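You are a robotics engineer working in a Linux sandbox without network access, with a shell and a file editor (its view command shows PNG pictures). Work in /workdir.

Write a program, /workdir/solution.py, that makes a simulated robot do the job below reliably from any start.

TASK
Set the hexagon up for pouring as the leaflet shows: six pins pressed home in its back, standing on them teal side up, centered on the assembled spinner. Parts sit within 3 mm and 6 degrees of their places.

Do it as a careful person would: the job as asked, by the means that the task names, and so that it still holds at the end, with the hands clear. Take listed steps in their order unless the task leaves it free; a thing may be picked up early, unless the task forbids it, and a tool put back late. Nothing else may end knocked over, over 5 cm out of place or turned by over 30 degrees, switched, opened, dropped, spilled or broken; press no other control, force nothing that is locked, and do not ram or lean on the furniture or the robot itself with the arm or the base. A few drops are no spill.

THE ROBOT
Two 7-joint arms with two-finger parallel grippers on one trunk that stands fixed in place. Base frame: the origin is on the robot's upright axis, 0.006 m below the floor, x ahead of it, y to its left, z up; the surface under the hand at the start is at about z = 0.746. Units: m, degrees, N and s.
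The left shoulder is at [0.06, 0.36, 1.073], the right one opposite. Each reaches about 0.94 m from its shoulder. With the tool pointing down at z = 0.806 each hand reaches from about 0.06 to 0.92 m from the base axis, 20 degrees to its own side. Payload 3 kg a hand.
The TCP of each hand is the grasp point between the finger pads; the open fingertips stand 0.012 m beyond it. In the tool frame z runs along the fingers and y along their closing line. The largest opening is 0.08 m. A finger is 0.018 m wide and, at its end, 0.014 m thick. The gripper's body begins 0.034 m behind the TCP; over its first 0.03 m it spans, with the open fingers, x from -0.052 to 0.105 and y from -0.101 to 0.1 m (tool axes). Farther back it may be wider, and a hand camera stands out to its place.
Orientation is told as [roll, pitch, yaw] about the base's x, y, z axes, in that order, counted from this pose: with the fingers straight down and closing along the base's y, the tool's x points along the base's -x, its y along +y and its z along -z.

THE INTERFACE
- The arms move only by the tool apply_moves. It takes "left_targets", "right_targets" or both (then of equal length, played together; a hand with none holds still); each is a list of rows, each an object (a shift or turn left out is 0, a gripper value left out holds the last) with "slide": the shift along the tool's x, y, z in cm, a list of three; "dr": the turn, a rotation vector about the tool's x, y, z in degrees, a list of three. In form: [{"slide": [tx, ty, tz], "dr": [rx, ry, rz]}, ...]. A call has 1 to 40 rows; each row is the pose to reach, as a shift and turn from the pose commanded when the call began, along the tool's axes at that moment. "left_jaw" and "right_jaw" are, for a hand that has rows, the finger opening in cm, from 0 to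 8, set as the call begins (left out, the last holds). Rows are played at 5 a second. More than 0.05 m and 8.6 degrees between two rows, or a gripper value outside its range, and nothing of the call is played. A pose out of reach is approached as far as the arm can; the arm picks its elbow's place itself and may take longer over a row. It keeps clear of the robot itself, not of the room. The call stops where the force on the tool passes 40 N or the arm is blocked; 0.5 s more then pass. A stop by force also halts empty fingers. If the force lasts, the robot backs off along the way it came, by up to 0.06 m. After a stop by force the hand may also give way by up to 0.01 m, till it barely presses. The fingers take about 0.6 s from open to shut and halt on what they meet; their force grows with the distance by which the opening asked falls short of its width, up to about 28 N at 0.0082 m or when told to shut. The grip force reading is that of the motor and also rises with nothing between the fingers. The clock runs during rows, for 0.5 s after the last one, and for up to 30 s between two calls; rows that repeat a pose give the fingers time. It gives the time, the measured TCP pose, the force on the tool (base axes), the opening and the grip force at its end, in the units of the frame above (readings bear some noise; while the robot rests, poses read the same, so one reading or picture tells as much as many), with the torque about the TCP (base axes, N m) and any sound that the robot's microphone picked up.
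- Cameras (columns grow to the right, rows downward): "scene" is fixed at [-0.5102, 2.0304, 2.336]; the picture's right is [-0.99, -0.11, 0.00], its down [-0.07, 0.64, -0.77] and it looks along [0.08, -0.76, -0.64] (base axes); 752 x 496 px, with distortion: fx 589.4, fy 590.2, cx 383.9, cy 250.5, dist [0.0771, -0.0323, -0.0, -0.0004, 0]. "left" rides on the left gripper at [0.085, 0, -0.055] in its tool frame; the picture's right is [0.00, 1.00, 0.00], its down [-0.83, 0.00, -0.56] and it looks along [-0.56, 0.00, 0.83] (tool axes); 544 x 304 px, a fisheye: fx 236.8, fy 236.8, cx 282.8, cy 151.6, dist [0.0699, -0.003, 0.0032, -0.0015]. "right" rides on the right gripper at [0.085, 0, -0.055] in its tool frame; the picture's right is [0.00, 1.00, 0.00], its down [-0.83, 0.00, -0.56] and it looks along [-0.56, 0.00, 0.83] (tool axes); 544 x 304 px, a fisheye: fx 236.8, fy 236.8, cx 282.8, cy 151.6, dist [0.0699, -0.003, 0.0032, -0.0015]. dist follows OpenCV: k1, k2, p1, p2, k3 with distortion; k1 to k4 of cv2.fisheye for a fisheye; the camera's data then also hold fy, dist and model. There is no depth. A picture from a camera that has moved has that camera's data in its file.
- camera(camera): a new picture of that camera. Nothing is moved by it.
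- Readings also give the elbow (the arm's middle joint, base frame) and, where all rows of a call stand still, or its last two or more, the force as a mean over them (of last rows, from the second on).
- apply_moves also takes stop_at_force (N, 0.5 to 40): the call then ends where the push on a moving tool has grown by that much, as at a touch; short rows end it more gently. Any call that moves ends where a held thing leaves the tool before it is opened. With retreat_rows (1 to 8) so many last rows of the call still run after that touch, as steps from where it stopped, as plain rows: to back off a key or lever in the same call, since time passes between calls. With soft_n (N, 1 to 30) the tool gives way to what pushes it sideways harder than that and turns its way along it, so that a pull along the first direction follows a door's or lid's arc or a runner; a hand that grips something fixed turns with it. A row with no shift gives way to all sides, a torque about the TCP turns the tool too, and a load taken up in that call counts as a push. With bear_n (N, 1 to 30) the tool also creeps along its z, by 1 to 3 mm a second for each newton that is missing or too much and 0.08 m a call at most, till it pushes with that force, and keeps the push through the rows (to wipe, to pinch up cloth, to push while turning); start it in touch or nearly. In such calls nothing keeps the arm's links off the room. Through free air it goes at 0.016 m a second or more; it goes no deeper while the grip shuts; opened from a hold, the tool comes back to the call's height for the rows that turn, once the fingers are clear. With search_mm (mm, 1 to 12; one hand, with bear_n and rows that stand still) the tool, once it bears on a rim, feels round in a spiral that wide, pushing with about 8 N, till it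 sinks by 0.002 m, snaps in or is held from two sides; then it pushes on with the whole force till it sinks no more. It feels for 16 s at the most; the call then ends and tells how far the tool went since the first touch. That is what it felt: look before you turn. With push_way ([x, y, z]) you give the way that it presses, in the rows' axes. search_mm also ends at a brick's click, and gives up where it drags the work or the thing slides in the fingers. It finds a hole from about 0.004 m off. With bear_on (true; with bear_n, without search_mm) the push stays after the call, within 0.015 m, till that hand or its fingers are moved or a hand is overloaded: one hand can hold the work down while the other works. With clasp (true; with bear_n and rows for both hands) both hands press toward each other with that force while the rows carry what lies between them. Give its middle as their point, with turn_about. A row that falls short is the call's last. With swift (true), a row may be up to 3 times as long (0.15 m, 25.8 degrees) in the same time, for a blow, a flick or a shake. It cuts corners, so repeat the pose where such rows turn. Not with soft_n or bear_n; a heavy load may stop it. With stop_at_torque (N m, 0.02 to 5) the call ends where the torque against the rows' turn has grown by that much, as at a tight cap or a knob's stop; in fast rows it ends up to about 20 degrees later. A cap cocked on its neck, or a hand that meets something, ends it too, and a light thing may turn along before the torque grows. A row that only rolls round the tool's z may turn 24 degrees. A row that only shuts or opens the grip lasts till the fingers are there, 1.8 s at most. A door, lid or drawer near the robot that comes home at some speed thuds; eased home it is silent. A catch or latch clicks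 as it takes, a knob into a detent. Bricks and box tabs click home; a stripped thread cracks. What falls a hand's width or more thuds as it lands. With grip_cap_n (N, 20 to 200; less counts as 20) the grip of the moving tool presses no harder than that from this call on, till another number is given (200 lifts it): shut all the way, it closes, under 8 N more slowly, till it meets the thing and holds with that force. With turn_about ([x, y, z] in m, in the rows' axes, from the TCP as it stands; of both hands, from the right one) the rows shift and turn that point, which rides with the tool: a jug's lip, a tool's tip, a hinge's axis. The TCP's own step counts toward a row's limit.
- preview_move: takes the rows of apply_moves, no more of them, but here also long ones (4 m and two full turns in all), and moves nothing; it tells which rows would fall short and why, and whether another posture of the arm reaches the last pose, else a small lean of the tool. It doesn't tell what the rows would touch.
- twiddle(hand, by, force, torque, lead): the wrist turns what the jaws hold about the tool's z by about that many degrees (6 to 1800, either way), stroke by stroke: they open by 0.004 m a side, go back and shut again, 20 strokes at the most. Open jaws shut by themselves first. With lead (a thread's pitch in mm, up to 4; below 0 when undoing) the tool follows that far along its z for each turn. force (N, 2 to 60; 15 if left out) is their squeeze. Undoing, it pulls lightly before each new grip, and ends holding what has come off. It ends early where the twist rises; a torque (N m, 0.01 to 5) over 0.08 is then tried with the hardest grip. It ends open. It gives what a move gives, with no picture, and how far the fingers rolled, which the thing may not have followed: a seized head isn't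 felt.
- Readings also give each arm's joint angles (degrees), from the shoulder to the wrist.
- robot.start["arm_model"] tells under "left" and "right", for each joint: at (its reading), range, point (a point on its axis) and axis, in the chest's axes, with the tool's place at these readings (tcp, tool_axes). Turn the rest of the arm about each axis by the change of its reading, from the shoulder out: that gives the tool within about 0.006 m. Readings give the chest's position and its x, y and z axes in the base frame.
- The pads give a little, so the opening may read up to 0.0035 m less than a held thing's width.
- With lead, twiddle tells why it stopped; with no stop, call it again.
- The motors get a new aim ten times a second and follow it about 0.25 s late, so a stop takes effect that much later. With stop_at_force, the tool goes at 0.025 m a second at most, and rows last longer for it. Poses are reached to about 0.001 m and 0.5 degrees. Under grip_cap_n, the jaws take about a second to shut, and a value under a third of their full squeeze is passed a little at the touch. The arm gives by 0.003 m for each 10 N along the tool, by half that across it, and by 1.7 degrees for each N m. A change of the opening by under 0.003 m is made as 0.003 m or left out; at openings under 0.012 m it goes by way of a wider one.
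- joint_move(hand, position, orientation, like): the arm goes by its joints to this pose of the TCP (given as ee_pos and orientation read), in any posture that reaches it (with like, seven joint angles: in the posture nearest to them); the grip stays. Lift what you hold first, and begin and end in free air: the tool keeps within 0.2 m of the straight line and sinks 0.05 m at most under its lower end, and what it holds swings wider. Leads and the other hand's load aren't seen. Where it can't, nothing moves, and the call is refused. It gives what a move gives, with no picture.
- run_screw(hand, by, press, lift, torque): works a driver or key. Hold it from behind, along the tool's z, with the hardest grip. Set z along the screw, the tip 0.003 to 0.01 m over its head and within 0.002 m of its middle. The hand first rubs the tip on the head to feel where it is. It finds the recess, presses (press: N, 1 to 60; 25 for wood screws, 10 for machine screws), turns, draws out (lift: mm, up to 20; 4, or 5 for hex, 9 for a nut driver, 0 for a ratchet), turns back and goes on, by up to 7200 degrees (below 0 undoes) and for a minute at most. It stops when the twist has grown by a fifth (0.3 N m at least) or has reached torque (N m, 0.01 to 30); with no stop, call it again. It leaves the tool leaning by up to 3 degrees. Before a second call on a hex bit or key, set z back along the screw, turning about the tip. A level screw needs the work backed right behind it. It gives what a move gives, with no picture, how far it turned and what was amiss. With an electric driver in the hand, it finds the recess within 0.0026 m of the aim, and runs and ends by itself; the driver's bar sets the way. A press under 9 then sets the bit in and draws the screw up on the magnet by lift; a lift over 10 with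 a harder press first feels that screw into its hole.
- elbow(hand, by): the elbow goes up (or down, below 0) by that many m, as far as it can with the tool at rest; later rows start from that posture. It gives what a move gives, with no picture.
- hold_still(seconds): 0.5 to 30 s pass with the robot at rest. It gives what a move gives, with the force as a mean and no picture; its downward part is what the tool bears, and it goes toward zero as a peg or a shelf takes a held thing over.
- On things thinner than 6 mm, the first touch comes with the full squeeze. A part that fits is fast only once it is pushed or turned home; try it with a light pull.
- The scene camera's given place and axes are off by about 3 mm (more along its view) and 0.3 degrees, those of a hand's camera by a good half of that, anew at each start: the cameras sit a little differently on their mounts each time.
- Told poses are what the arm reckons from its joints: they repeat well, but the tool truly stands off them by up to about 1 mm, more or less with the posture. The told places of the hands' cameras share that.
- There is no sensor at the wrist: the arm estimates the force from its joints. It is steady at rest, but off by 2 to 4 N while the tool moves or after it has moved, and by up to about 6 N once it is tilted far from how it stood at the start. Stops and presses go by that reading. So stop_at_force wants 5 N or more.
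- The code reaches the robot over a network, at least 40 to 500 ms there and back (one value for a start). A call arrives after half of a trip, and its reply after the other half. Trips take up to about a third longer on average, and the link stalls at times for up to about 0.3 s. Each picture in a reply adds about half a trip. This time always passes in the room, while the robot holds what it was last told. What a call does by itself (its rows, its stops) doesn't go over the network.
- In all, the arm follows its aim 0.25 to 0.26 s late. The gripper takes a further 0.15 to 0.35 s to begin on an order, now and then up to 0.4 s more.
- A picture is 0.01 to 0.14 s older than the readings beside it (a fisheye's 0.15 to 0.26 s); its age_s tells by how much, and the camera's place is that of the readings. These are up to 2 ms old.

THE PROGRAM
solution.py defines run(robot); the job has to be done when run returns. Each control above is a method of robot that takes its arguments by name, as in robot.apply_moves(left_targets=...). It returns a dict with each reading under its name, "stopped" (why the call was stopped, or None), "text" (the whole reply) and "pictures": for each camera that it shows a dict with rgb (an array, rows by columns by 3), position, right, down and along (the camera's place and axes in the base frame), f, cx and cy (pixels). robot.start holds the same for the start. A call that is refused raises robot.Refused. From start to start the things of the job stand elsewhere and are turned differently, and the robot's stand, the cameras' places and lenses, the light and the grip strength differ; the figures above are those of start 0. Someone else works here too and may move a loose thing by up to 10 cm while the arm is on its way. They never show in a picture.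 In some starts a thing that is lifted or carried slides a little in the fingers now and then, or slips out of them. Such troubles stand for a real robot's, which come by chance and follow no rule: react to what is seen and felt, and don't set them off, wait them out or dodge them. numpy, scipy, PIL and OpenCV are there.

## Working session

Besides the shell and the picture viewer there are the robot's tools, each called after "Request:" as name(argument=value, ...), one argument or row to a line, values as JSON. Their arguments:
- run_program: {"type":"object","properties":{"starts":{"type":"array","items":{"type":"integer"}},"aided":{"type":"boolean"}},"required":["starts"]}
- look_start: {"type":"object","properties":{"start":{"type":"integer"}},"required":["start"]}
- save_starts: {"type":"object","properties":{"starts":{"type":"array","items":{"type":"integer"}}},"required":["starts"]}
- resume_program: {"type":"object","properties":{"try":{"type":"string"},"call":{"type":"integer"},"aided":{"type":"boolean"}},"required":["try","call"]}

Start 0 reads:
time: 0.0
left_ee_pos: [0.5155, 0.1207, 1.0001]
left_orientation: [0.0, 0.0, 0.0]
left_wrist_force: [0.0, 0.0, 0.0]
left_ft_torque: [0.0, 0.0, 0.0]
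left_opening: 0.08
left_gripper_force: 0.1
left_joint angles: [20.9, -0.7, 6.8, 130.5, 0.1, 50.2, 27.7]
left_elbow: [0.1298, 0.3229, 1.39]
right_ee_pos: [0.4756, -0.3061, 1.0738]
right_orientation: [0.0, 0.0, 0.1]
right_wrist_force: [0.0, 0.0, 0.0]
right_ft_torque: [0.0, 0.0, 0.0]
right_opening: 0.08
right_gripper_force: 0.0
right_joint angles: [2.3, -22.5, 4.8, 141.7, 2.0, 60.7, 5.6]
right_elbow: [0.0149, -0.355, 1.3958]
chest position: [-0.0001, 0.0001, 1.0729]
chest axes: [[1.0, 0.0003, 0.0], [-0.0003, 1.0, 0.0], [0.0, 0.0, 1.0]]
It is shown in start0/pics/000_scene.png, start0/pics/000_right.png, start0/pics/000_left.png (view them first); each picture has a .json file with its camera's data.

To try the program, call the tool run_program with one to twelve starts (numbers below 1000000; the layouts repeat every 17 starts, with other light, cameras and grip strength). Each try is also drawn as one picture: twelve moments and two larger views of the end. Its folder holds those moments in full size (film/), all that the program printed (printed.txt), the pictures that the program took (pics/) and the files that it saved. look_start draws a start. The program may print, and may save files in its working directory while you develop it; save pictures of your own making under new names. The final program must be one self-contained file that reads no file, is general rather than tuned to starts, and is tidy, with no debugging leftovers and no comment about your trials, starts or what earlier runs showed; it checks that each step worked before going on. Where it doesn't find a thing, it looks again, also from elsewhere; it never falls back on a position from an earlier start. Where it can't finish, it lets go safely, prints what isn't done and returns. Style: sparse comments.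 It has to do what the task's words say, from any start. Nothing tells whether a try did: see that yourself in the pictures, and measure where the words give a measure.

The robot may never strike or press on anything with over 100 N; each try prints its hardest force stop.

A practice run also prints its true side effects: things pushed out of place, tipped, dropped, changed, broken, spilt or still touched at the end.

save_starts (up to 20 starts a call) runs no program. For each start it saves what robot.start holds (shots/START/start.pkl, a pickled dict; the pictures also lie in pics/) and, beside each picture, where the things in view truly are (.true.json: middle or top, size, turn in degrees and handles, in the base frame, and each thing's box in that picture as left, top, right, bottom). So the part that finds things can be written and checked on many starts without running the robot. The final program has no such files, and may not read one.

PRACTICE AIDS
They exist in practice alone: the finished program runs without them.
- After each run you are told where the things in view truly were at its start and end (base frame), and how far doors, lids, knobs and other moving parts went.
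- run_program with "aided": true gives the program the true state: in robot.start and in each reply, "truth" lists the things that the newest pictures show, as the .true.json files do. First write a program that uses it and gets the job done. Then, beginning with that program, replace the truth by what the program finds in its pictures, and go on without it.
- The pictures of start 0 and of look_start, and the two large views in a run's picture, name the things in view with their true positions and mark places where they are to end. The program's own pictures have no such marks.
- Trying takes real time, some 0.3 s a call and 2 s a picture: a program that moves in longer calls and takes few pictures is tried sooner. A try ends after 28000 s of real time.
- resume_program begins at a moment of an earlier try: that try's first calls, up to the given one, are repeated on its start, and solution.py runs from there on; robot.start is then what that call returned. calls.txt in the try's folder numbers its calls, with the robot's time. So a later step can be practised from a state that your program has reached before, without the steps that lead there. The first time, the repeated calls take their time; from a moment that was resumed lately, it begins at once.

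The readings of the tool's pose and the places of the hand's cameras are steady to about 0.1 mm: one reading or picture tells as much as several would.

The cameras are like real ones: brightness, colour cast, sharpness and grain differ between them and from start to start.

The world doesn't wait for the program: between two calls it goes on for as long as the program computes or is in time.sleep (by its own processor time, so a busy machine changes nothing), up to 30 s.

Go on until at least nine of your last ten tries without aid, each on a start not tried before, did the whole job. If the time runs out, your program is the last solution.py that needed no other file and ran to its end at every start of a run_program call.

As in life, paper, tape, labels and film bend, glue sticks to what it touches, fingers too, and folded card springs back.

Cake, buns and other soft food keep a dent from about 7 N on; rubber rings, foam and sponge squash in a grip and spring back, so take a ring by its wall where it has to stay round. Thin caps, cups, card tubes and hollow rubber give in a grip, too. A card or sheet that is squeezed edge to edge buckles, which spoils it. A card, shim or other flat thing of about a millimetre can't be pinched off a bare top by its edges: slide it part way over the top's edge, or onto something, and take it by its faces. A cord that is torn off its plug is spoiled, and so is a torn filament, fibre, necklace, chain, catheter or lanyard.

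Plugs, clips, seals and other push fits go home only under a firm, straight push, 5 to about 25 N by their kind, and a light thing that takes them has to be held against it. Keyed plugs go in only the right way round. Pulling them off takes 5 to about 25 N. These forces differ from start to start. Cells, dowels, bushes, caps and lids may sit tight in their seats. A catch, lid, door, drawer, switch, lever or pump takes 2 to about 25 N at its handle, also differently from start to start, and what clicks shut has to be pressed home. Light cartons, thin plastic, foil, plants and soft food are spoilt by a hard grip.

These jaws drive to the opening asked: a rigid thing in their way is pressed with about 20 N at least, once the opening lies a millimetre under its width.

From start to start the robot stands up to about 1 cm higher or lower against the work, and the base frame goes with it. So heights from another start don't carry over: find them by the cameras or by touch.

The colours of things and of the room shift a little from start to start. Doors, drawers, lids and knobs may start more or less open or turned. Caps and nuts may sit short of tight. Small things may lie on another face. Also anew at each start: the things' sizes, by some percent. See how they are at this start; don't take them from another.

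```bash
cd /workdir; ls -laR . | head -50; cat start0/pics/*.json; nproc; python3 -c "import cv2, numpy, scipy; print(cv2.__version__, numpy.__version__, scipy.__version__)"
```

```text
.:
total 16
drwxr-xr-x  4 agent agent 4096 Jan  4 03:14 .
drwxr-xr-x 22 root  root  4096 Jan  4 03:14 ..
drwxr-xr-x  2 agent agent 4096 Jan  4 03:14 pics
drwxr-xr-x  3 agent agent 4096 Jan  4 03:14 start0

./pics:
total 8
drwxr-xr-x 2 agent agent 4096 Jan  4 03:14 .
drwxr-xr-x 4 agent agent 4096 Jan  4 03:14 ..

./start0:
total 12
drwxr-xr-x 3 agent agent 4096 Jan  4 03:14 .
drwxr-xr-x 4 agent agent 4096 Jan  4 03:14 ..
drwxr-xr-x 2 agent agent 4096 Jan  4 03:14 pics

./start0/pics:
total 1032
drwxr-xr-x 2 agent agent   4096 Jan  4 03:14 .
drwxr-xr-x 3 agent agent   4096 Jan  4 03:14 ..
-rw-r--r-- 1 agent agent    271 Jan  1  1970 000_left.json
-rw-r--r-- 1 agent agent 262545 Jan  1  1970 000_left.png
-rw-r--r-- 1 agent agent    271 Jan  1  1970 000_right.json
-rw-r--r-- 1 agent agent 228942 Jan  1  1970 000_right.png
-rw-r--r-- 1 agent agent    275 Jan  1  1970 000_scene.json
-rw-r--r-- 1 agent agent 537249 Jan  1  1970 000_scene.png
{"position": [0.4301, 0.1217, 1.0546], "right": [-0.0005, 1.0, 0.0003], "down": [0.8266, 0.0002, 0.5628], "along": [0.5628, 0.0005, -0.8266], "f": 236.8, "cx": 282.8, "cy": 151.6, "fy": 236.8, "dist": [0.0699, -0.003, 0.0032, -0.0015], "model": "fisheye", "age_s": 0.219}{"position": [0.3903, -0.3064, 1.1294], "right": [-0.0015, 1.0, -0.0006], "down": [0.826, 0.0015, 0.5637], "along": [0.5637, 0.0003, -0.826], "f": 236.8, "cx": 282.8, "cy": 151.6, "fy": 236.8, "dist": [0.0699, -0.003, 0.0032, -0.0015], "model": "fisheye", "age_s": 0.223}{"position": [-0.5102, 2.0304, 2.336], "right": [-0.9942, -0.1073, 0.0], "down": [-0.0689, 0.6383, -0.7667], "along": [0.0823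, -0.7622, -0.642], "f": 589.4, "cx": 383.9, "cy": 250.5, "fy": 590.2, "dist": [0.0771, -0.0323, -0.0, -0.0004, 0], "model": "radial", "age_s": 0.079}2
4.12.0 2.3.5 1.16.1
```

View /workdir/start0/pics/000_scene.png

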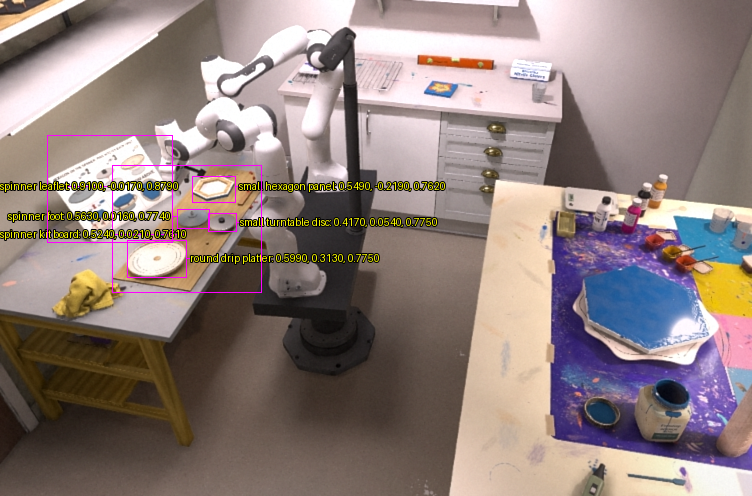

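View /workdir/start0/pics/000_left.png

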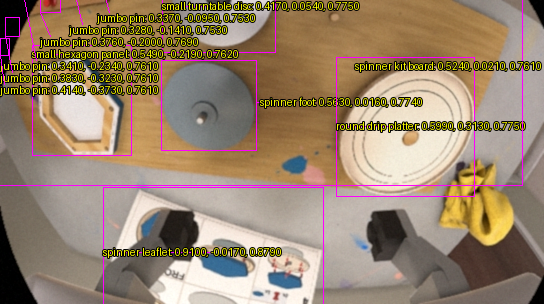

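View /workdir/start0/pics/000_right.png

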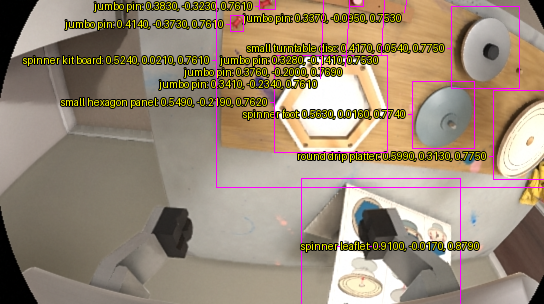

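Request:
save_starts(
  starts=[0,1,2,3,4,5,6,7,8,9,10,11,12,13,14,15,16],
)

```text
shots/0: start.pkl, pics/000_scene.true.json, pics/000_right.true.json, pics/000_left.true.json
shots/1: start.pkl, pics/000_scene.true.json, pics/000_right.true.json, pics/000_left.true.json
shots/2: start.pkl, pics/000_scene.true.json, pics/000_right.true.json, pics/000_left.true.json
shots/3: start.pkl, pics/000_scene.true.json, pics/000_right.true.json, pics/000_left.true.json
shots/4: start.pkl, pics/000_scene.true.json, pics/000_right.true.json, pics/000_left.true.json
shots/5: start.pkl, pics/000_scene.true.json, pics/000_right.true.json, pics/000_left.true.json
shots/6: start.pkl, pics/000_scene.true.json, pics/000_right.true.json, pics/000_left.true.json
shots/7: start.pkl, pics/000_scene.true.json, pics/000_right.true.json, pics/000_left.true.json
shots/8: start.pkl, pics/000_scene.true.json, pics/000_right.true.json, pics/000_left.true.json
shots/9: start.pkl, pics/000_scene.true.json, pics/000_right.true.json, pics/000_left.true.json
shots/10: start.pkl, pics/000_scene.true.json, pics/000_right.true.json, pics/000_left.true.json
shots/11: start.pkl, pics/000_scene.true.json, pics/000_right.true.json, pics/000_left.true.json
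shots/12: start.pkl, pics/000_scene.true.json, pics/000_right.true.json, pics/000_left.true.json
shots/13: start.pkl, pics/000_scene.true.json, pics/000_right.true.json, pics/000_left.true.json
shots/14: start.pkl, pics/000_scene.true.json, pics/000_right.true.json, pics/000_left.true.json
shots/15: start.pkl, pics/000_scene.true.json, pics/000_right.true.json, pics/000_left.true.json
shots/16: start.pkl, pics/000_scene.true.json, pics/000_right.true.json, pics/000_left.true.json
```

```bash
cd /workdir; ls shots/0 shots/0/pics; cat shots/0/pics/000_right.true.json; echo; python3 -c "
import pickle
s=pickle.load(open('shots/0/start.pkl','rb'))
for k,v in s.items():
    if k=='pictures':
        for c,p in v.items(): print(c,{a:(b if a!='rgb' else b.shape) for a,b in p.items()})
    else: print(k,v)
"
```

```text
shots/0:
pics
start.pkl

shots/0/pics:
000_left.json
000_left.png
000_left.true.json
000_right.json
000_right.png
000_right.true.json
000_scene.json
000_scene.png
000_scene.true.json
{"time_s": 0.0, "things": [{"name": "spinner foot", "centre": [0.563, 0.016, 0.774], "size": [0.135, 0.135, 0.041], "yaw": -97.0, "tilt": 0, "foot_top_z": [0.754, 0.795], "box": [412, 81, 474, 148]}, {"name": "small turntable disc", "centre": [0.417, 0.054, 0.775], "size": [0.116, 0.116, 0.042], "yaw": 82.0, "tilt": 0, "foot_top_z": [0.754, 0.796], "box": [451, 6, 519, 88]}, {"name": "round drip platter", "centre": [0.599, 0.313, 0.775], "size": [0.222, 0.222, 0.012], "yaw": -97.0, "tilt": 0, "foot_top_z": [0.77, 0.781], "box": [493, 90, 561, 179]}, {"name": "small hexagon panel", "centre": [0.549, -0.219, 0.762], "size": [0.196, 0.17, 0.016], "yaw": -150.0, "tilt": 0, "foot_top_z": [0.754, 0.771], "box": [274, 55, 387, 152]}, {"name": "jumbo pin", "centre": [0.337, -0.095, 0.753],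 "size": [0.014, 0.014, 0.024], "yaw": 180.0, "tilt": 92, "foot_top_z": [0.745, 0.761], "box": [408, -23, 425, -9]}, {"name": "jumbo pin", "centre": [0.328, -0.141, 0.753], "size": [0.014, 0.014, 0.024], "yaw": -95.0, "tilt": 92, "foot_top_z": [0.745, 0.761], "box": [385, -36, 399, -17]}, {"name": "jumbo pin", "centre": [0.376, -0.2, 0.769], "size": [0.014, 0.014, 0.024], "yaw": 83.0, "tilt": 0, "foot_top_z": [0.757, 0.781], "box": [349, -5, 363, 6]}, {"name": "jumbo pin", "centre": [0.341, -0.234, 0.761], "size": [0.014, 0.014, 0.024], "yaw": 128.0, "tilt": 92, "foot_top_z": [0.753, 0.769], "box": [324, -36, 337, -18]}, {"name": "jumbo pin", "centre": [0.383, -0.323, 0.761], "size": [0.014, 0.014, 0.024], "yaw": -145.0, "tilt": 92, "foot_top_z": [0.753, 0.769], "box": [259, -4, 275, 9]}, {"name": "jumbo pin", "centre": [0.414, -0.373, 0.761], "size": [0.014, 0.014, 0.024], "yaw": -145.0, "tilt": 92, "foot_top_z": [0.753, 0.769], "box": [230, 15, 243, 31]}, {"name": "spinner kit board", "centre": [0.524, 0.021, 0.761], "size": [0.85, 0.328, 0.029], "yaw": -97.0, "tilt": 0, "foot_top_z": [0.746, 0.775], "box": [216, -45, 575, 187]}, {"name": "spinner leaflet", "centre": [0.91, -0.017, 0.879], "size": [0.42, 0.193, 0.265], "yaw": -117.0, "tilt": 0, "foot_top_z": [0.746, 1.012], "box": [301, 178, 460, 312]}]}
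stopped None
text time: 0.0
left_ee_pos: [0.5155, 0.1207, 1.0001]
left_orientation: [0.0, 0.0, 0.0]
left_wrist_force: [0.0, 0.0, 0.0]
left_ft_torque: [0.0, 0.0, 0.0]
left_opening: 0.08
left_gripper_force: 0.1
left_joint angles: [20.9, -0.7, 6.8, 130.5, 0.1, 50.2, 27.7]
left_elbow: [0.1298, 0.3229, 1.39]
right_ee_pos: [0.4756, -0.3061, 1.0738]
right_orientation: [0.0, 0.0, 0.1]
right_wrist_force: [0.0, 0.0, 0.0]
right_ft_torque: [0.0, 0.0, 0.0]
right_opening: 0.08
right_gripper_force: 0.0
right_joint angles: [2.3, -22.5, 4.8, 141.7, 2.0, 60.7, 5.6]
right_elbow: [0.0149, -0.355, 1.3958]
chest position: [-0.0001, 0.0001, 1.0729]
chest axes: [[1.0, 0.0003, 0.0], [-0.0003, 1.0, 0.0], [0.0, 0.0, 1.0]]
time 0.0
left_ee_pos [0.5155, 0.1207, 1.0001]
left_orientation [0.0, 0.0, 0.0]
left_wrist_force [0.0, 0.0, 0.0]
left_ft_torque [0.0, 0.0, 0.0]
left_opening 0.08
left_gripper_force 0.1
left_joint angles [20.9, -0.7, 6.8, 130.5, 0.1, 50.2, 27.7]
left_elbow [0.1298, 0.3229, 1.39]
right_ee_pos [0.4756, -0.3061, 1.0738]
right_orientation [0.0, 0.0, 0.1]
right_wrist_force [0.0, 0.0, 0.0]
right_ft_torque [0.0, 0.0, 0.0]
right_opening 0.08
right_gripper_force 0.0
right_joint angles [2.3, -22.5, 4.8, 141.7, 2.0, 60.7, 5.6]
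right_elbow [0.0149, -0.355, 1.3958]
chest position [-0.0001, 0.0001, 1.0729]
chest axes [[1.0, 0.0003, 0.0], [-0.0003, 1.0, 0.0], [0.0, 0.0, 1.0]]
scene {'position': array([-0.5102,  2.0304,  2.336 ]), 'right': array([-0.9942, -0.1073,  0.    ]), 'down': array([-0.0689,  0.6383, -0.7667]), 'along': array([ 0.0823, -0.7622, -0.642 ]), 'f': 589.4, 'cx': 383.9, 'cy': 250.5, 'fy': 590.2, 'dist': array([ 0.0771, -0.0323, -0.    , -0.0004,  0.    ]), 'model': 'radial', 'age_s': 0.079, 'rgb': (496, 752, 3)}
right {'position': array([ 0.3903, -0.3064,  1.1294]), 'right': array([-1.5e-03,  1.0e+00, -6.0e-04]), 'down': array([0.826 , 0.0015, 0.5637]), 'along': array([ 5.637e-01,  3.000e-04, -8.260e-01]), 'f': 236.8, 'cx': 282.8, 'cy': 151.6, 'fy': 236.8, 'dist': array([ 0.0699, -0.003 ,  0.0032, -0.0015]), 'model': 'fisheye', 'age_s': 0.223, 'rgb': (304, 544, 3)}
left {'position': array([0.4301, 0.1217, 1.0546]), 'right': array([-5.e-04,  1.e+00,  3.e-04]), 'down': array([8.266e-01, 2.000e-04, 5.628e-01]), 'along': array([ 5.628e-01,  5.000e-04, -8.266e-01]), 'f': 236.8, 'cx': 282.8, 'cy': 151.6, 'fy': 236.8, 'dist': array([ 0.0699, -0.003 ,  0.0032, -0.0015]), 'model': 'fisheye', 'age_s': 0.219, 'rgb': (304, 544, 3)}
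arm_model {'left': {'at': [20.92, -0.66, 6.79, 130.49, 0.09, 50.19, 27.69], 'range': [[-164.0, 164.0], [-99.0, 99.0], [-164.0, 164.0], [6.0, 174.0], [-164.0, 164.0], [-33.0, 179.0], [-209.0, 119.0]], 'point': [[0.06, 0.36, 0.0], [0.06, 0.36, 0.0], [0.0566, 0.3613, 0.316], [0.1296, 0.3229, 0.3169], [0.4376, 0.1614, 0.1343], [0.4376, 0.1614, 0.1343], [0.5155, 0.1206, 0.0273]], 'axis': [[0.0, 0.0, -1.0], [0.3571, 0.9341, 0.0], [0.0108, -0.0041, -0.9999], [0.4651, 0.8853, 0.0014], [-0.6803, 0.3564, 0.6405], [0.4642, 0.8857, 0.0002], [0.0002, -0.0003, 1.0]], 'slides': [False, False, False, False, False, False, False], 'tcp': [0.5155, 0.1206, -0.0727], 'tool_axes': [[-1.0, -0.0005, 0.0002], [-0.0005, 1.0, 0.0003], [-0.0002, 0.0003, -1.0]]}, 'right': {'at': [2.31, -22.54, 4.77, 141.74, 2.03, 60.71, 5.64], 'range': [[-164.0, 164.0], [-99.0, 99.0], [-164.0, 164.0], [6.0, 174.0], [-164.0, 164.0], [-33.0, 179.0], [-209.0, 119.0]], 'point': [[0.06, -0.36, 0.0], [0.06, -0.36, 0.0], [-0.0611, -0.3649, 0.2919], [0.0145, -0.355, 0.3234], [0.3877, -0.3148, 0.2077], [0.3877, -0.3148, 0.2077], [0.4754, -0.3061, 0.1008]], 'axis': [[0.0, 0.0, 1.0], [-0.0403, 0.9992, 0.0], [-0.3831, -0.0154, 0.9236], [-0.1168, 0.9926, -0.0319], [0.8682, 0.0865, -0.4886], [-0.0996, 0.995, -0.0009], [0.0008, -0.0008, -1.0]], 'slides': [False, False, False, False, False, False, False], 'tcp': [0.4754, -0.3062, 0.0008], 'tool_axes': [[-1.0, -0.0014, -0.0008], [-0.0014, 1.0, -0.0008], [0.0008, -0.0008, -1.0]]}}
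```

```bash
cd /workdir; cat > truth.py <<'E'
import json,sys,glob
for s in range(17):
    seen={}
    for c in ['scene','left','right']:
        for t in json.load(open(f'shots/{s}/pics/000_{c}.true.json'))['things']:
            seen[(t['name'],tuple(t['centre']))]=t
    print('START',s)
    for t in sorted(seen.values(),key=lambda t:t['name']):
        print('  ',t['name'],t['centre'],t['size'],t['yaw'],t['tilt'],t['foot_top_z'], {k:v for k,v in t.items() if k not in ('name','centre','size','yaw','tilt','foot_top_z','box')} or '')
E
python3 truth.py | head -150
```

```text
START 0
   jumbo pin [0.337, -0.095, 0.753] [0.014, 0.014, 0.024] 180.0 92 [0.745, 0.761] 
   jumbo pin [0.328, -0.141, 0.753] [0.014, 0.014, 0.024] -95.0 92 [0.745, 0.761] 
   jumbo pin [0.376, -0.2, 0.769] [0.014, 0.014, 0.024] 83.0 0 [0.757, 0.781] 
   jumbo pin [0.341, -0.234, 0.761] [0.014, 0.014, 0.024] 128.0 92 [0.753, 0.769] 
   jumbo pin [0.383, -0.323, 0.761] [0.014, 0.014, 0.024] -145.0 92 [0.753, 0.769] 
   jumbo pin [0.414, -0.373, 0.761] [0.014, 0.014, 0.024] -145.0 92 [0.753, 0.769] 
   round drip platter [0.599, 0.313, 0.775] [0.222, 0.222, 0.012] -97.0 0 [0.77, 0.781] 
   small hexagon panel [0.549, -0.219, 0.762] [0.196, 0.17, 0.016] -150.0 0 [0.754, 0.771] 
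   small turntable disc [0.417, 0.054, 0.775] [0.116, 0.116, 0.042] 82.0 0 [0.754, 0.796] 
   spinner foot [0.563, 0.016, 0.774] [0.135, 0.135, 0.041] -97.0 0 [0.754, 0.795] 
   spinner kit board [0.524, 0.021, 0.761] [0.85, 0.328, 0.029] -97.0 0 [0.746, 0.775] 
   spinner leaflet [0.91, -0.017, 0.879] [0.42, 0.193, 0.265] -117.0 0 [0.746, 1.012] 
START 1
   jumbo pin [0.437, -0.031, 0.737] [0.013, 0.013, 0.023] 158.0 92 [0.729, 0.744] 
   jumbo pin [0.539, -0.065, 0.744] [0.013, 0.013, 0.023] 100.0 92 [0.737, 0.751] 
   jumbo pin [0.473, -0.11, 0.744] [0.013, 0.013, 0.023] 143.0 92 [0.737, 0.751] 
   jumbo pin [0.532, -0.136, 0.744] [0.013, 0.013, 0.023] 130.0 92 [0.737, 0.751] 
   jumbo pin [0.555, -0.192, 0.744] [0.013, 0.013, 0.023] 87.0 92 [0.737, 0.751] 
   jumbo pin [0.504, -0.257, 0.744] [0.013, 0.013, 0.023] 26.0 92 [0.737, 0.751] 
   round drip platter [0.591, 0.435, 0.758] [0.215, 0.215, 0.011] -83.0 0 [0.753, 0.764] 
   small hexagon panel [0.735, -0.141, 0.746] [0.19, 0.165, 0.016] -8.0 0 [0.738, 0.754] 
   small turntable disc [0.473, 0.274, 0.758] [0.112, 0.112, 0.04] -83.0 0 [0.738, 0.778] 
   spinner foot [0.532, 0.108, 0.757] [0.13, 0.13, 0.039] 16.0 0 [0.738, 0.777] 
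   spinner kit board [0.588, 0.142, 0.744] [0.824, 0.318, 0.028] -83.0 0 [0.73, 0.758] 
   spinner leaflet [0.965, 0.218, 0.863] [0.42, 0.193, 0.265] -87.0 0 [0.73, 0.996] 
START 2
   jumbo pin [0.56, -0.081, 0.764] [0.014, 0.014, 0.024] 172.0 92 [0.757, 0.771] 
   jumbo pin [0.436, -0.19, 0.772] [0.014, 0.014, 0.024] 75.0 0 [0.76, 0.784] 
   jumbo pin [0.426, -0.228, 0.772] [0.014, 0.014, 0.024] 75.0 0 [0.76, 0.784] 
   jumbo pin [0.416, -0.265, 0.772] [0.014, 0.014, 0.024] 75.0 0 [0.76, 0.784] 
   jumbo pin [0.384, -0.281, 0.764] [0.014, 0.014, 0.024] 34.0 92 [0.757, 0.771] 
   jumbo pin [0.42, -0.344, 0.764] [0.014, 0.014, 0.024] -71.0 92 [0.757, 0.771] 
   round drip platter [0.717, 0.25, 0.778] [0.222, 0.222, 0.012] -105.0 0 [0.772, 0.784] 
   small hexagon panel [0.633, -0.282, 0.765] [0.196, 0.17, 0.016] -116.0 0 [0.757, 0.773] 
   small turntable disc [0.543, 0.141, 0.778] [0.116, 0.116, 0.042] -105.0 0 [0.757, 0.799] 
   spinner foot [0.685, 0.051, 0.777] [0.135, 0.135, 0.041] -11.0 0 [0.757, 0.798] 
   spinner kit board [0.603, -0.03, 0.764] [0.85, 0.328, 0.029] -105.0 0 [0.749, 0.778] 
START 3
   jumbo pin [0.435, 0.129, 0.756] [0.013, 0.013, 0.024] -124.0 92 [0.749, 0.763] 
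   jumbo pin [0.463, -0.026, 0.756] [0.013, 0.013, 0.024] -44.0 92 [0.749, 0.763] 
   jumbo pin [0.403, -0.076, 0.756] [0.013, 0.013, 0.024] -157.0 92 [0.749, 0.763] 
   jumbo pin [0.436, -0.103, 0.764] [0.013, 0.013, 0.024] 104.0 0 [0.752, 0.776] 
   jumbo pin [0.405, -0.129, 0.756] [0.013, 0.013, 0.024] 97.0 92 [0.749, 0.763] 
   jumbo pin [0.403, -0.231, 0.748] [0.013, 0.013, 0.024] -166.0 92 [0.739, 0.758] 
   round drip platter [0.452, 0.485, 0.771] [0.219, 0.219, 0.011] -76.0 0 [0.765, 0.776] Traceback (most recent call last):
  File "/workdir/truth.py", line 9, in <module>
    print('  ',t['name'],t['centre'],t['size'],t['yaw'],t['tilt'],t['foot_top_z'], {k:v for k,v in t.items() if k not in ('name','centre','size','yaw','tilt','foot_top_z','box')} or '')
                                     ~^^^^^^^^
KeyError: 'size'
```

```bash
cd /workdir; python3 -c "
from PIL import Image
im=Image.new('RGB',(1632,1824))
for i,s in enumerate([0,1,2,3,4,5]):
    im.paste(Image.open(f'shots/{s}/pics/000_left.png'),(0,304*i))
    im.paste(Image.open(f'shots/{s}/pics/000_right.png'),(544,304*i))
    im.paste(Image.open(f'shots/{s}/pics/000_scene.png').crop((0,80,408,308)).resize((544,304)),(1088,304*i))
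im.save('m.png')
"
```

```text
(no output)
```

View /workdir/m.png

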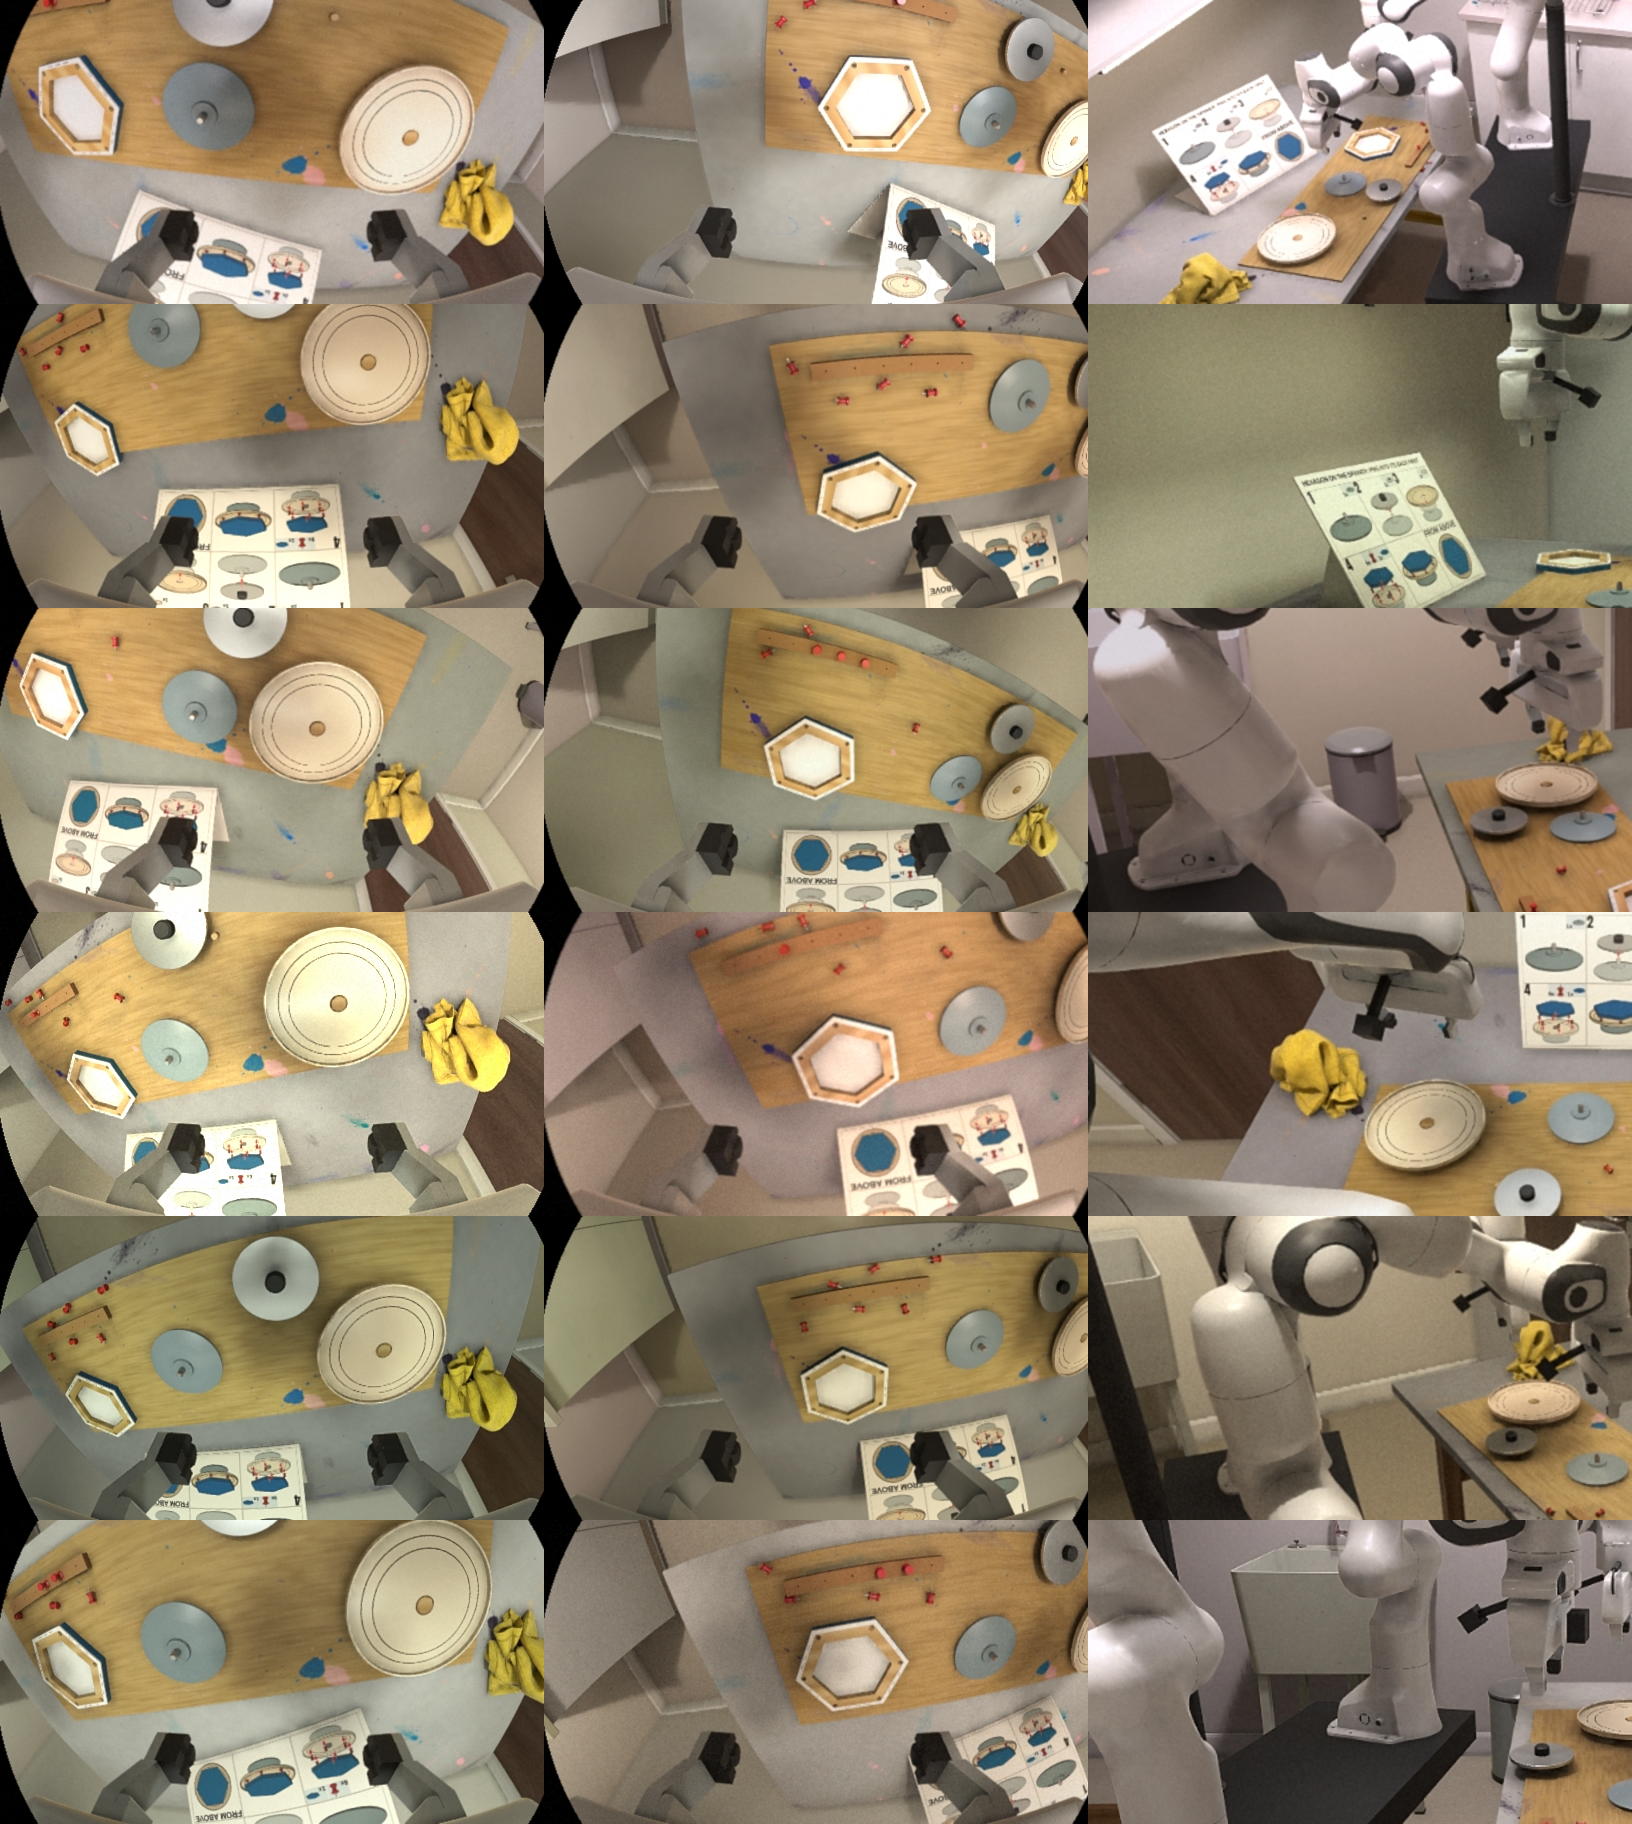

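```bash
cd /workdir; cat > truth.py <<'E'
import json,sys,glob
for s in range(17):
    seen={}
    for c in ['scene','left','right']:
        for t in json.load(open(f'shots/{s}/pics/000_{c}.true.json'))['things']:
            if 'size' not in t: print('   ??',t); continue
            seen[(t['name'],tuple(t['centre']))]=t
    print('START',s)
    print('   pins',[(t['centre'],t['yaw'],t['tilt']) for t in seen.values() if t['name']=='jumbo pin'])
    for t in sorted(seen.values(),key=lambda t:t['name']):
        if t['name']!='jumbo pin':
            print('  ',t['name'][-12:],t['centre'],t['size'],t['yaw'],t['foot_top_z'], {k:v for k,v in t.items() if k not in ('name','centre','size','yaw','tilt','foot_top_z','box')} or '')
E
python3 truth.py | tail -n +24 | tr -d ' '
```

```text
??{'name':'rumpledyellowt-shirt','centre':[0.528,0.752,0.778],'corners':[[0.439,0.677,0.747],[0.523,0.657,0.755],[0.614,0.835,0.748],[0.524,0.85,0.753]],'top_z':0.867,'own_corners':[[0.511,0.829,0.744],[0.538,0.762,0.744],[0.45,0.684,0.743],[0.597,0.825,0.743]],'lies_open':0.19,'neck':[0.535,0.669,0.747],'box':[136,168,210,235]}
??{'name':'rumpledyellowt-shirt','centre':[0.528,0.752,0.778],'corners':[[0.439,0.677,0.747],[0.523,0.657,0.755],[0.614,0.835,0.748],[0.524,0.85,0.753]],'top_z':0.867,'own_corners':[[0.511,0.829,0.744],[0.538,0.762,0.744],[0.45,0.684,0.743],[0.597,0.825,0.743]],'lies_open':0.19,'neck':[0.535,0.669,0.747],'box':[417,81,509,183]}
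??{'name':'rumpledyellowt-shirt','centre':[0.528,0.752,0.778],'corners':[[0.439,0.677,0.747],[0.523,0.657,0.755],[0.614,0.835,0.748],[0.524,0.85,0.753]],'top_z':0.867,'own_corners':[[0.511,0.829,0.744],[0.538,0.762,0.744],[0.45,0.684,0.743],[0.597,0.825,0.743]],'lies_open':0.19,'neck':[0.535,0.669,0.747],'box':[557,93,575,150]}
START3
pins[([0.435,0.129,0.756],-124.0,92),([0.463,-0.026,0.756],-44.0,92),([0.403,-0.076,0.756],-157.0,92),([0.436,-0.103,0.764],104.0,0),([0.405,-0.129,0.756],97.0,92),([0.403,-0.231,0.748],-166.0,92)]
dripplatter[0.452,0.485,0.771][0.219,0.219,0.011]-76.0[0.765,0.776]
exagonpanel[0.628,-0.011,0.758][0.193,0.168,0.016]-44.0[0.75,0.766]
rntabledisc[0.336,0.246,0.77][0.114,0.114,0.041]-170.0[0.75,0.791]
spinnerfoot[0.544,0.206,0.77][0.133,0.133,0.04]-99.0[0.75,0.79]
erkitboard[0.486,0.189,0.756][0.838,0.324,0.029]-76.0[0.742,0.771]
START4
pins[([0.505,-0.019,0.746],-176.0,92),([0.595,-0.054,0.746],130.0,92),([0.529,-0.119,0.746],-155.0,92),([0.595,-0.138,0.746],166.0,92),([0.555,-0.175,0.746],-29.0,92),([0.632,-0.227,0.746],-93.0,92)]
dripplatter[0.614,0.436,0.76][0.22,0.22,0.011]-79.0[0.755,0.766]
exagonpanel[0.765,-0.15,0.747][0.194,0.168,0.016]-54.0[0.739,0.755]
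rntabledisc[0.507,0.264,0.76][0.115,0.115,0.041]-79.0[0.739,0.78]
spinnerfoot[0.649,0.105,0.759][0.133,0.133,0.04]49.0[0.739,0.779]
erkitboard[0.634,0.138,0.746][0.841,0.325,0.029]-79.0[0.732,0.76]
START5
pins[([0.49,-0.036,0.749],-77.0,92),([0.45,-0.083,0.758],101.0,0),([0.458,-0.122,0.758],101.0,0),([0.495,-0.13,0.749],159.0,92),([0.502,-0.245,0.749],-14.0,92),([0.451,-0.285,0.749],131.0,92)]
dripplatter[0.511,0.439,0.764][0.224,0.224,0.012]-79.0[0.758,0.77]
exagonpanel[0.622,-0.153,0.751][0.198,0.171,0.017]-78.0[0.743,0.759]
rntabledisc[0.378,0.203,0.764][0.117,0.117,0.042]114.0[0.743,0.784]
spinnerfoot[0.582,0.101,0.763][0.135,0.135,0.041]99.0[0.743,0.784]
erkitboard[0.531,0.136,0.749][0.856,0.331,0.029]-79.0[0.735,0.764]
nnerleaflet[0.892,0.245,0.868][0.42,0.193,0.265]-63.0[0.735,1.0]
START6
pins[([0.494,-0.035,0.751],73.0,92),([0.581,-0.123,0.751],65.0,92),([0.567,-0.171,0.751],84.0,92),([0.554,-0.234,0.76],102.0,0),([0.562,-0.273,0.76],102.0,0),([0.624,-0.298,0.751],146.0,92)]
dripplatter[0.593,0.371,0.766][0.226,0.226,0.012]-78.0[0.76,0.772]
exagonpanel[0.771,-0.225,0.753][0.2,0.173,0.017]39.0[0.745,0.761]
rntabledisc[0.483,0.092,0.766][0.118,0.118,0.042]152.0[0.745,0.787]
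spinnerfoot[0.675,-0.02,0.765][0.137,0.137,0.041]105.0[0.745,0.786]
erkitboard[0.617,0.065,0.751][0.865,0.334,0.029]-78.0[0.737,0.766]
nnerleaflet[0.941,0.172,0.869][0.42,0.193,0.265]-78.0[0.737,1.002]
??{'name':'rumpledyellowt-shirt','centre':[0.711,0.595,0.774],'corners':[[0.61,0.535,0.743],[0.69,0.501,0.751],[0.809,0.663,0.744],[0.721,0.692,0.749]],'top_z':0.863,'own_corners':[[0.705,0.674,0.74],[0.721,0.603,0.74],[0.623,0.54,0.739],[0.79,0.656,0.739]],'lies_open':0.19,'neck':[0.705,0.511,0.743],'box':[290,164,341,211]}
??{'name':'rumpledyellowt-shirt','centre':[0.711,0.595,0.774],'corners':[[0.61,0.535,0.743],[0.69,0.501,0.751],[0.809,0.663,0.744],[0.721,0.692,0.749]],'top_z':0.863,'own_corners':[[0.705,0.674,0.74],[0.721,0.603,0.74],[0.623,0.54,0.739],[0.79,0.656,0.739]],'lies_open':0.19,'neck':[0.705,0.511,0.743],'box':[377,107,460,202]}
??{'name':'rumpledyellowt-shirt','centre':[0.711,0.595,0.774],'corners':[[0.61,0.535,0.743],[0.69,0.501,0.751],[0.809,0.663,0.744],[0.721,0.692,0.749]],'top_z':0.863,'own_corners':[[0.705,0.674,0.74],[0.721,0.603,0.74],[0.623,0.54,0.739],[0.79,0.656,0.739]],'lies_open':0.19,'neck':[0.705,0.511,0.743],'box':[540,77,575,149]}
START7
pins[([0.463,0.197,0.753],64.0,92),([0.439,-0.178,0.753],57.0,92),([0.441,-0.224,0.753],167.0,92),([0.519,-0.245,0.753],-77.0,92),([0.48,-0.3,0.762],95.0,0),([0.599,-0.371,0.753],128.0,92)]
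dripplatter[0.593,0.343,0.768][0.229,0.229,0.012]-85.0[0.762,0.774]
exagonpanel[0.678,-0.236,0.755][0.202,0.175,0.017]-90.0[0.746,0.763]
rntabledisc[0.441,0.067,0.768][0.119,0.119,0.043]-74.0[0.746,0.789]
spinnerfoot[0.618,0.035,0.767][0.139,0.139,0.042]-85.0[0.746,0.788]
erkitboard[0.578,0.032,0.753][0.876,0.339,0.03]-85.0[0.738,0.768]
START8
pins[([0.429,-0.019,0.746],167.0,92),([0.472,-0.29,0.746],-60.0,92),([0.439,-0.328,0.746],-160.0,92),([0.391,-0.351,0.746],158.0,92),([0.368,-0.406,0.746],-54.0,92),([0.419,-0.484,0.746],-109.0,92)]
dripplatter[0.668,0.178,0.76][0.223,0.223,0.012]-100.0[0.755,0.766]
exagonpanel[0.616,-0.409,0.747][0.197,0.171,0.016]-157.0[0.739,0.756]
rntabledisc[0.503,0.055,0.76][0.116,0.116,0.042]-100.0[0.739,0.781]
spinnerfoot[0.526,-0.118,0.759][0.135,0.135,0.041]129.0[0.739,0.78]
erkitboard[0.577,-0.111,0.746][0.853,0.33,0.029]-100.0[0.731,0.76]
START9
pins[([0.568,0.016,0.76],-26.0,92),([0.69,-0.045,0.76],-30.0,92),([0.482,-0.16,0.758],-169.0,180),([0.553,-0.232,0.76],-179.0,92),([0.496,-0.25,0.76],-119.0,92),([0.562,-0.276,0.76],-165.0,92)]
dripplatter[0.741,0.32,0.774][0.213,0.213,0.011]-96.0[0.769,0.78]
exagonpanel[0.717,-0.235,0.762][0.188,0.163,0.016]14.0[0.754,0.77]
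rntabledisc[0.558,0.147,0.774][0.111,0.111,0.04]-21.0[0.754,0.794]
spinnerfoot[0.734,0.122,0.773][0.129,0.129,0.039]175.0[0.754,0.793]
erkitboard[0.674,0.038,0.76][0.814,0.314,0.028]-96.0[0.746,0.774]
START10
pins[([0.553,0.143,0.763],-137.0,92),([0.616,0.048,0.763],2.0,92),([0.507,-0.011,0.756],166.0,92),([0.599,-0.045,0.763],-80.0,92),([0.606,-0.097,0.763],-171.0,92),([0.563,-0.169,0.763],-13.0,92)]
dripplatter[0.605,0.522,0.777][0.213,0.213,0.011]-78.0[0.771,0.782]
exagonpanel[0.759,-0.093,0.764][0.188,0.163,0.016]-1.0[0.757,0.772]
rntabledisc[0.503,0.355,0.776][0.111,0.111,0.04]-78.0[0.757,0.796]
spinnerfoot[0.687,0.17,0.776][0.129,0.129,0.039]-5.0[0.757,0.795]
erkitboard[0.628,0.234,0.763][0.813,0.314,0.028]-78.0[0.749,0.777]
nnerleaflet[0.941,0.293,0.882][0.42,0.193,0.265]-75.0[0.749,1.015]
START11
pins[([0.38,-0.136,0.753],-178.0,180),([0.451,-0.223,0.764],96.0,0),([0.426,-0.242,0.755],-90.0,92),([0.499,-0.262,0.755],-101.0,92),([0.488,-0.34,0.755],76.0,92),([0.565,-0.391,0.755],-86.0,92)]
dripplatter[0.56,0.292,0.77][0.224,0.224,0.012]-84.0[0.764,0.776]
exagonpanel[0.612,-0.271,0.757][0.198,0.171,0.017]-84.0[0.749,0.765]
rntabledisc[0.435,0.127,0.77][0.117,0.117,0.042]-84.0[0.749,0.791]
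spinnerfoot[0.54,-0.068,0.769][0.136,0.136,0.041]79.0[0.749,0.79]
erkitboard[0.552,-0.012,0.756][0.857,0.331,0.029]-84.0[0.741,0.77]
nnerleaflet[0.876,-0.015,0.874][0.42,0.193,0.265]-96.0[0.741,1.006]
START12
pins[([0.479,0.142,0.759],71.0,180),([0.658,-0.238,0.761],20.0,92),([0.514,-0.242,0.761],14.0,92),([0.524,-0.273,0.761],81.0,92),([0.474,-0.33,0.77],82.0,0),([0.449,-0.322,0.761],-152.0,92)]
dripplatter[0.72,0.276,0.776][0.229,0.229,0.012]-98.0[0.77,0.782]
exagonpanel[0.648,-0.383,0.763][0.203,0.175,0.017]85.0[0.754,0.771]
rntabledisc[0.511,0.006,0.776][0.12,0.12,0.043]93.0[0.754,0.797]
spinnerfoot[0.672,-0.059,0.775][0.139,0.139,0.042]-119.0[0.754,0.796]
erkitboard[0.64,-0.025,0.761][0.877,0.339,0.03]-98.0[0.746,0.776]
START13
pins[([0.447,0.085,0.748],-156.0,92),([0.519,0.052,0.756],-7.0,92),([0.485,-0.061,0.756],-15.0,92),([0.502,-0.106,0.756],-33.0,92),([0.537,-0.144,0.765],96.0,0),([0.571,-0.164,0.756],-60.0,92)]
dripplatter[0.634,0.502,0.771][0.229,0.229,0.012]-84.0[0.765,0.777]
exagonpanel[0.732,-0.051,0.758][0.202,0.175,0.017]-1.0[0.749,0.766]
rntabledisc[0.506,0.333,0.771][0.12,0.12,0.043]-84.0[0.749,0.792]
spinnerfoot[0.632,0.137,0.77][0.139,0.139,0.042]-84.0[0.749,0.791]
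erkitboard[0.626,0.191,0.756][0.877,0.339,0.03]-84.0[0.741,0.771]
START14
pins[([0.726,0.022,0.749],-14.0,92),([0.507,-0.074,0.747],-162.0,126),([0.555,-0.112,0.757],97.0,0),([0.601,-0.14,0.749],-109.0,92),([0.55,-0.229,0.749],172.0,92),([0.612,-0.248,0.749],-84.0,92)]
dripplatter[0.649,0.431,0.764][0.219,0.219,0.011]-83.0[0.758,0.769]
exagonpanel[0.789,-0.162,0.751][0.194,0.168,0.016]15.0[0.743,0.759]
rntabledisc[0.521,0.066,0.763][0.114,0.114,0.041]-38.0[0.743,0.784]
spinnerfoot[0.684,0.138,0.763][0.133,0.133,0.04]-83.0[0.743,0.783]
erkitboard[0.646,0.133,0.749][0.838,0.324,0.029]-83.0[0.735,0.764]
nnerleaflet[0.955,0.219,0.868][0.42,0.193,0.265]-84.0[0.735,1.0]
START15
pins[([0.314,0.208,0.75],-107.0,92),([0.387,0.133,0.758],26.0,92),([0.406,-0.111,0.758],7.0,92),([0.396,-0.143,0.758],67.0,92),([0.415,-0.189,0.758],153.0,92),([0.491,-0.252,0.758],113.0,92)]
dripplatter[0.519,0.45,0.772][0.216,0.216,0.011]-84.0[0.766,0.778]
exagonpanel[0.569,-0.066,0.759][0.191,0.165,0.016]31.0[0.751,0.767]
rntabledisc[0.4,0.29,0.772][0.113,0.113,0.04]-84.0[0.751,0.792]
spinnerfoot[0.575,0.201,0.771][0.131,0.131,0.039]11.0[0.751,0.791]
erkitboard[0.514,0.157,0.758][0.825,0.319,0.028]-84.0[0.744,0.772]
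START16
pins[([0.324,0.199,0.754],104.0,92),([0.495,0.099,0.754],-97.0,92),([0.399,-0.072,0.754],-156.0,92),([0.482,-0.083,0.754],-132.0,92),([0.454,-0.145,0.762],106.0,0),([0.551,-0.189,0.754],-45.0,92)]
dripplatter[0.437,0.484,0.768][0.22,0.22,0.012]-74.0[0.762,0.774]
exagonpanel[0.667,-0.035,0.755][0.195,0.169,0.016]18.0[0.747,0.763]
rntabledisc[0.345,0.302,0.768][0.115,0.115,0.041]-74.0[0.747,0.788]
spinnerfoot[0.37,0.121,0.767][0.134,0.134,0.04]108.0[0.747,0.787]
erkitboard[0.483,0.188,0.754][0.844,0.326,0.029]-74.0[0.739,0.768]
nnerleaflet[0.843,0.297,0.872][0.42,0.193,0.265]-72.0[0.739,1.005]
```

Request:
look_start(
  start=1,
)

```text
time: 0.0
left_ee_pos: [0.6051, 0.3, 1.0672]
left_orientation: [0.0, 0.0, 0.2]
left_wrist_force: [0.0, 0.0, 0.0]
left_ft_torque: [0.0, 0.0, 0.0]
left_opening: 0.0799
left_gripper_force: 0.1
left_joint angles: [2.1, 0.4, 4.3, 118.6, -0.1, 61.0, 6.5]
left_elbow: [0.1441, 0.3511, 1.3881]
right_ee_pos: [0.5196, -0.2112, 0.9985]
right_orientation: [0.0, 0.0, 0.0]
right_wrist_force: [0.0, 0.0, 0.0]
right_ft_torque: [0.0, 0.0, 0.0]
right_opening: 0.0799
right_gripper_force: 0.1
right_joint angles: [12.6, -5.7, 5.3, 136.7, 0.7, 48.9, 17.4]
right_elbow: [0.108, -0.3419, 1.3962]
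chest position: [0.0, -0.0, 1.0729]
chest axes: [[1.0, 0.0003, 0.0], [-0.0003, 1.0, 0.0], [0.0, 0.0, 1.0]]
pictures: runs/002_start1/pics/000_scene.png, runs/002_start1/pics/000_right.png, runs/002_start1/pics/000_left.png
```

View /workdir/runs/002_start1/pics/000_scene.png

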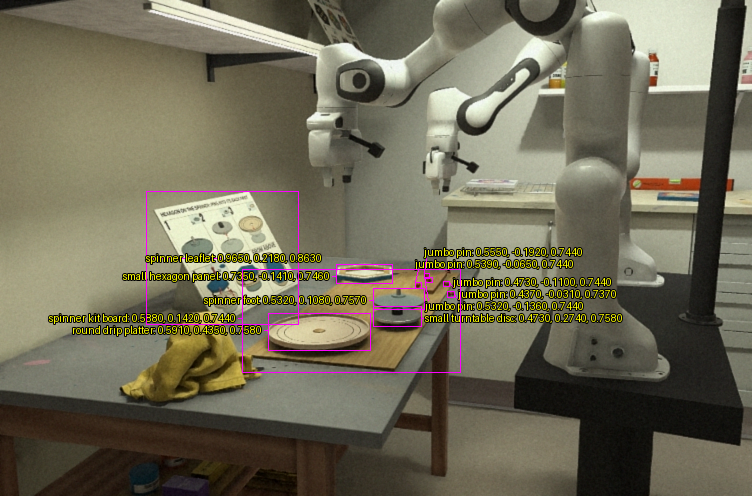

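```bash
cd /workdir; python3 -c "
from PIL import Image
im=Image.new('RGB',(1504,1488))
for i,s in enumerate([3,6,7,10,11,14]):
    im.paste(Image.open(f'shots/{s}/pics/000_scene.png'),(752*(i%2),496*(i//2)))
im.save('m.png')
"
```

```text
(no output)
```

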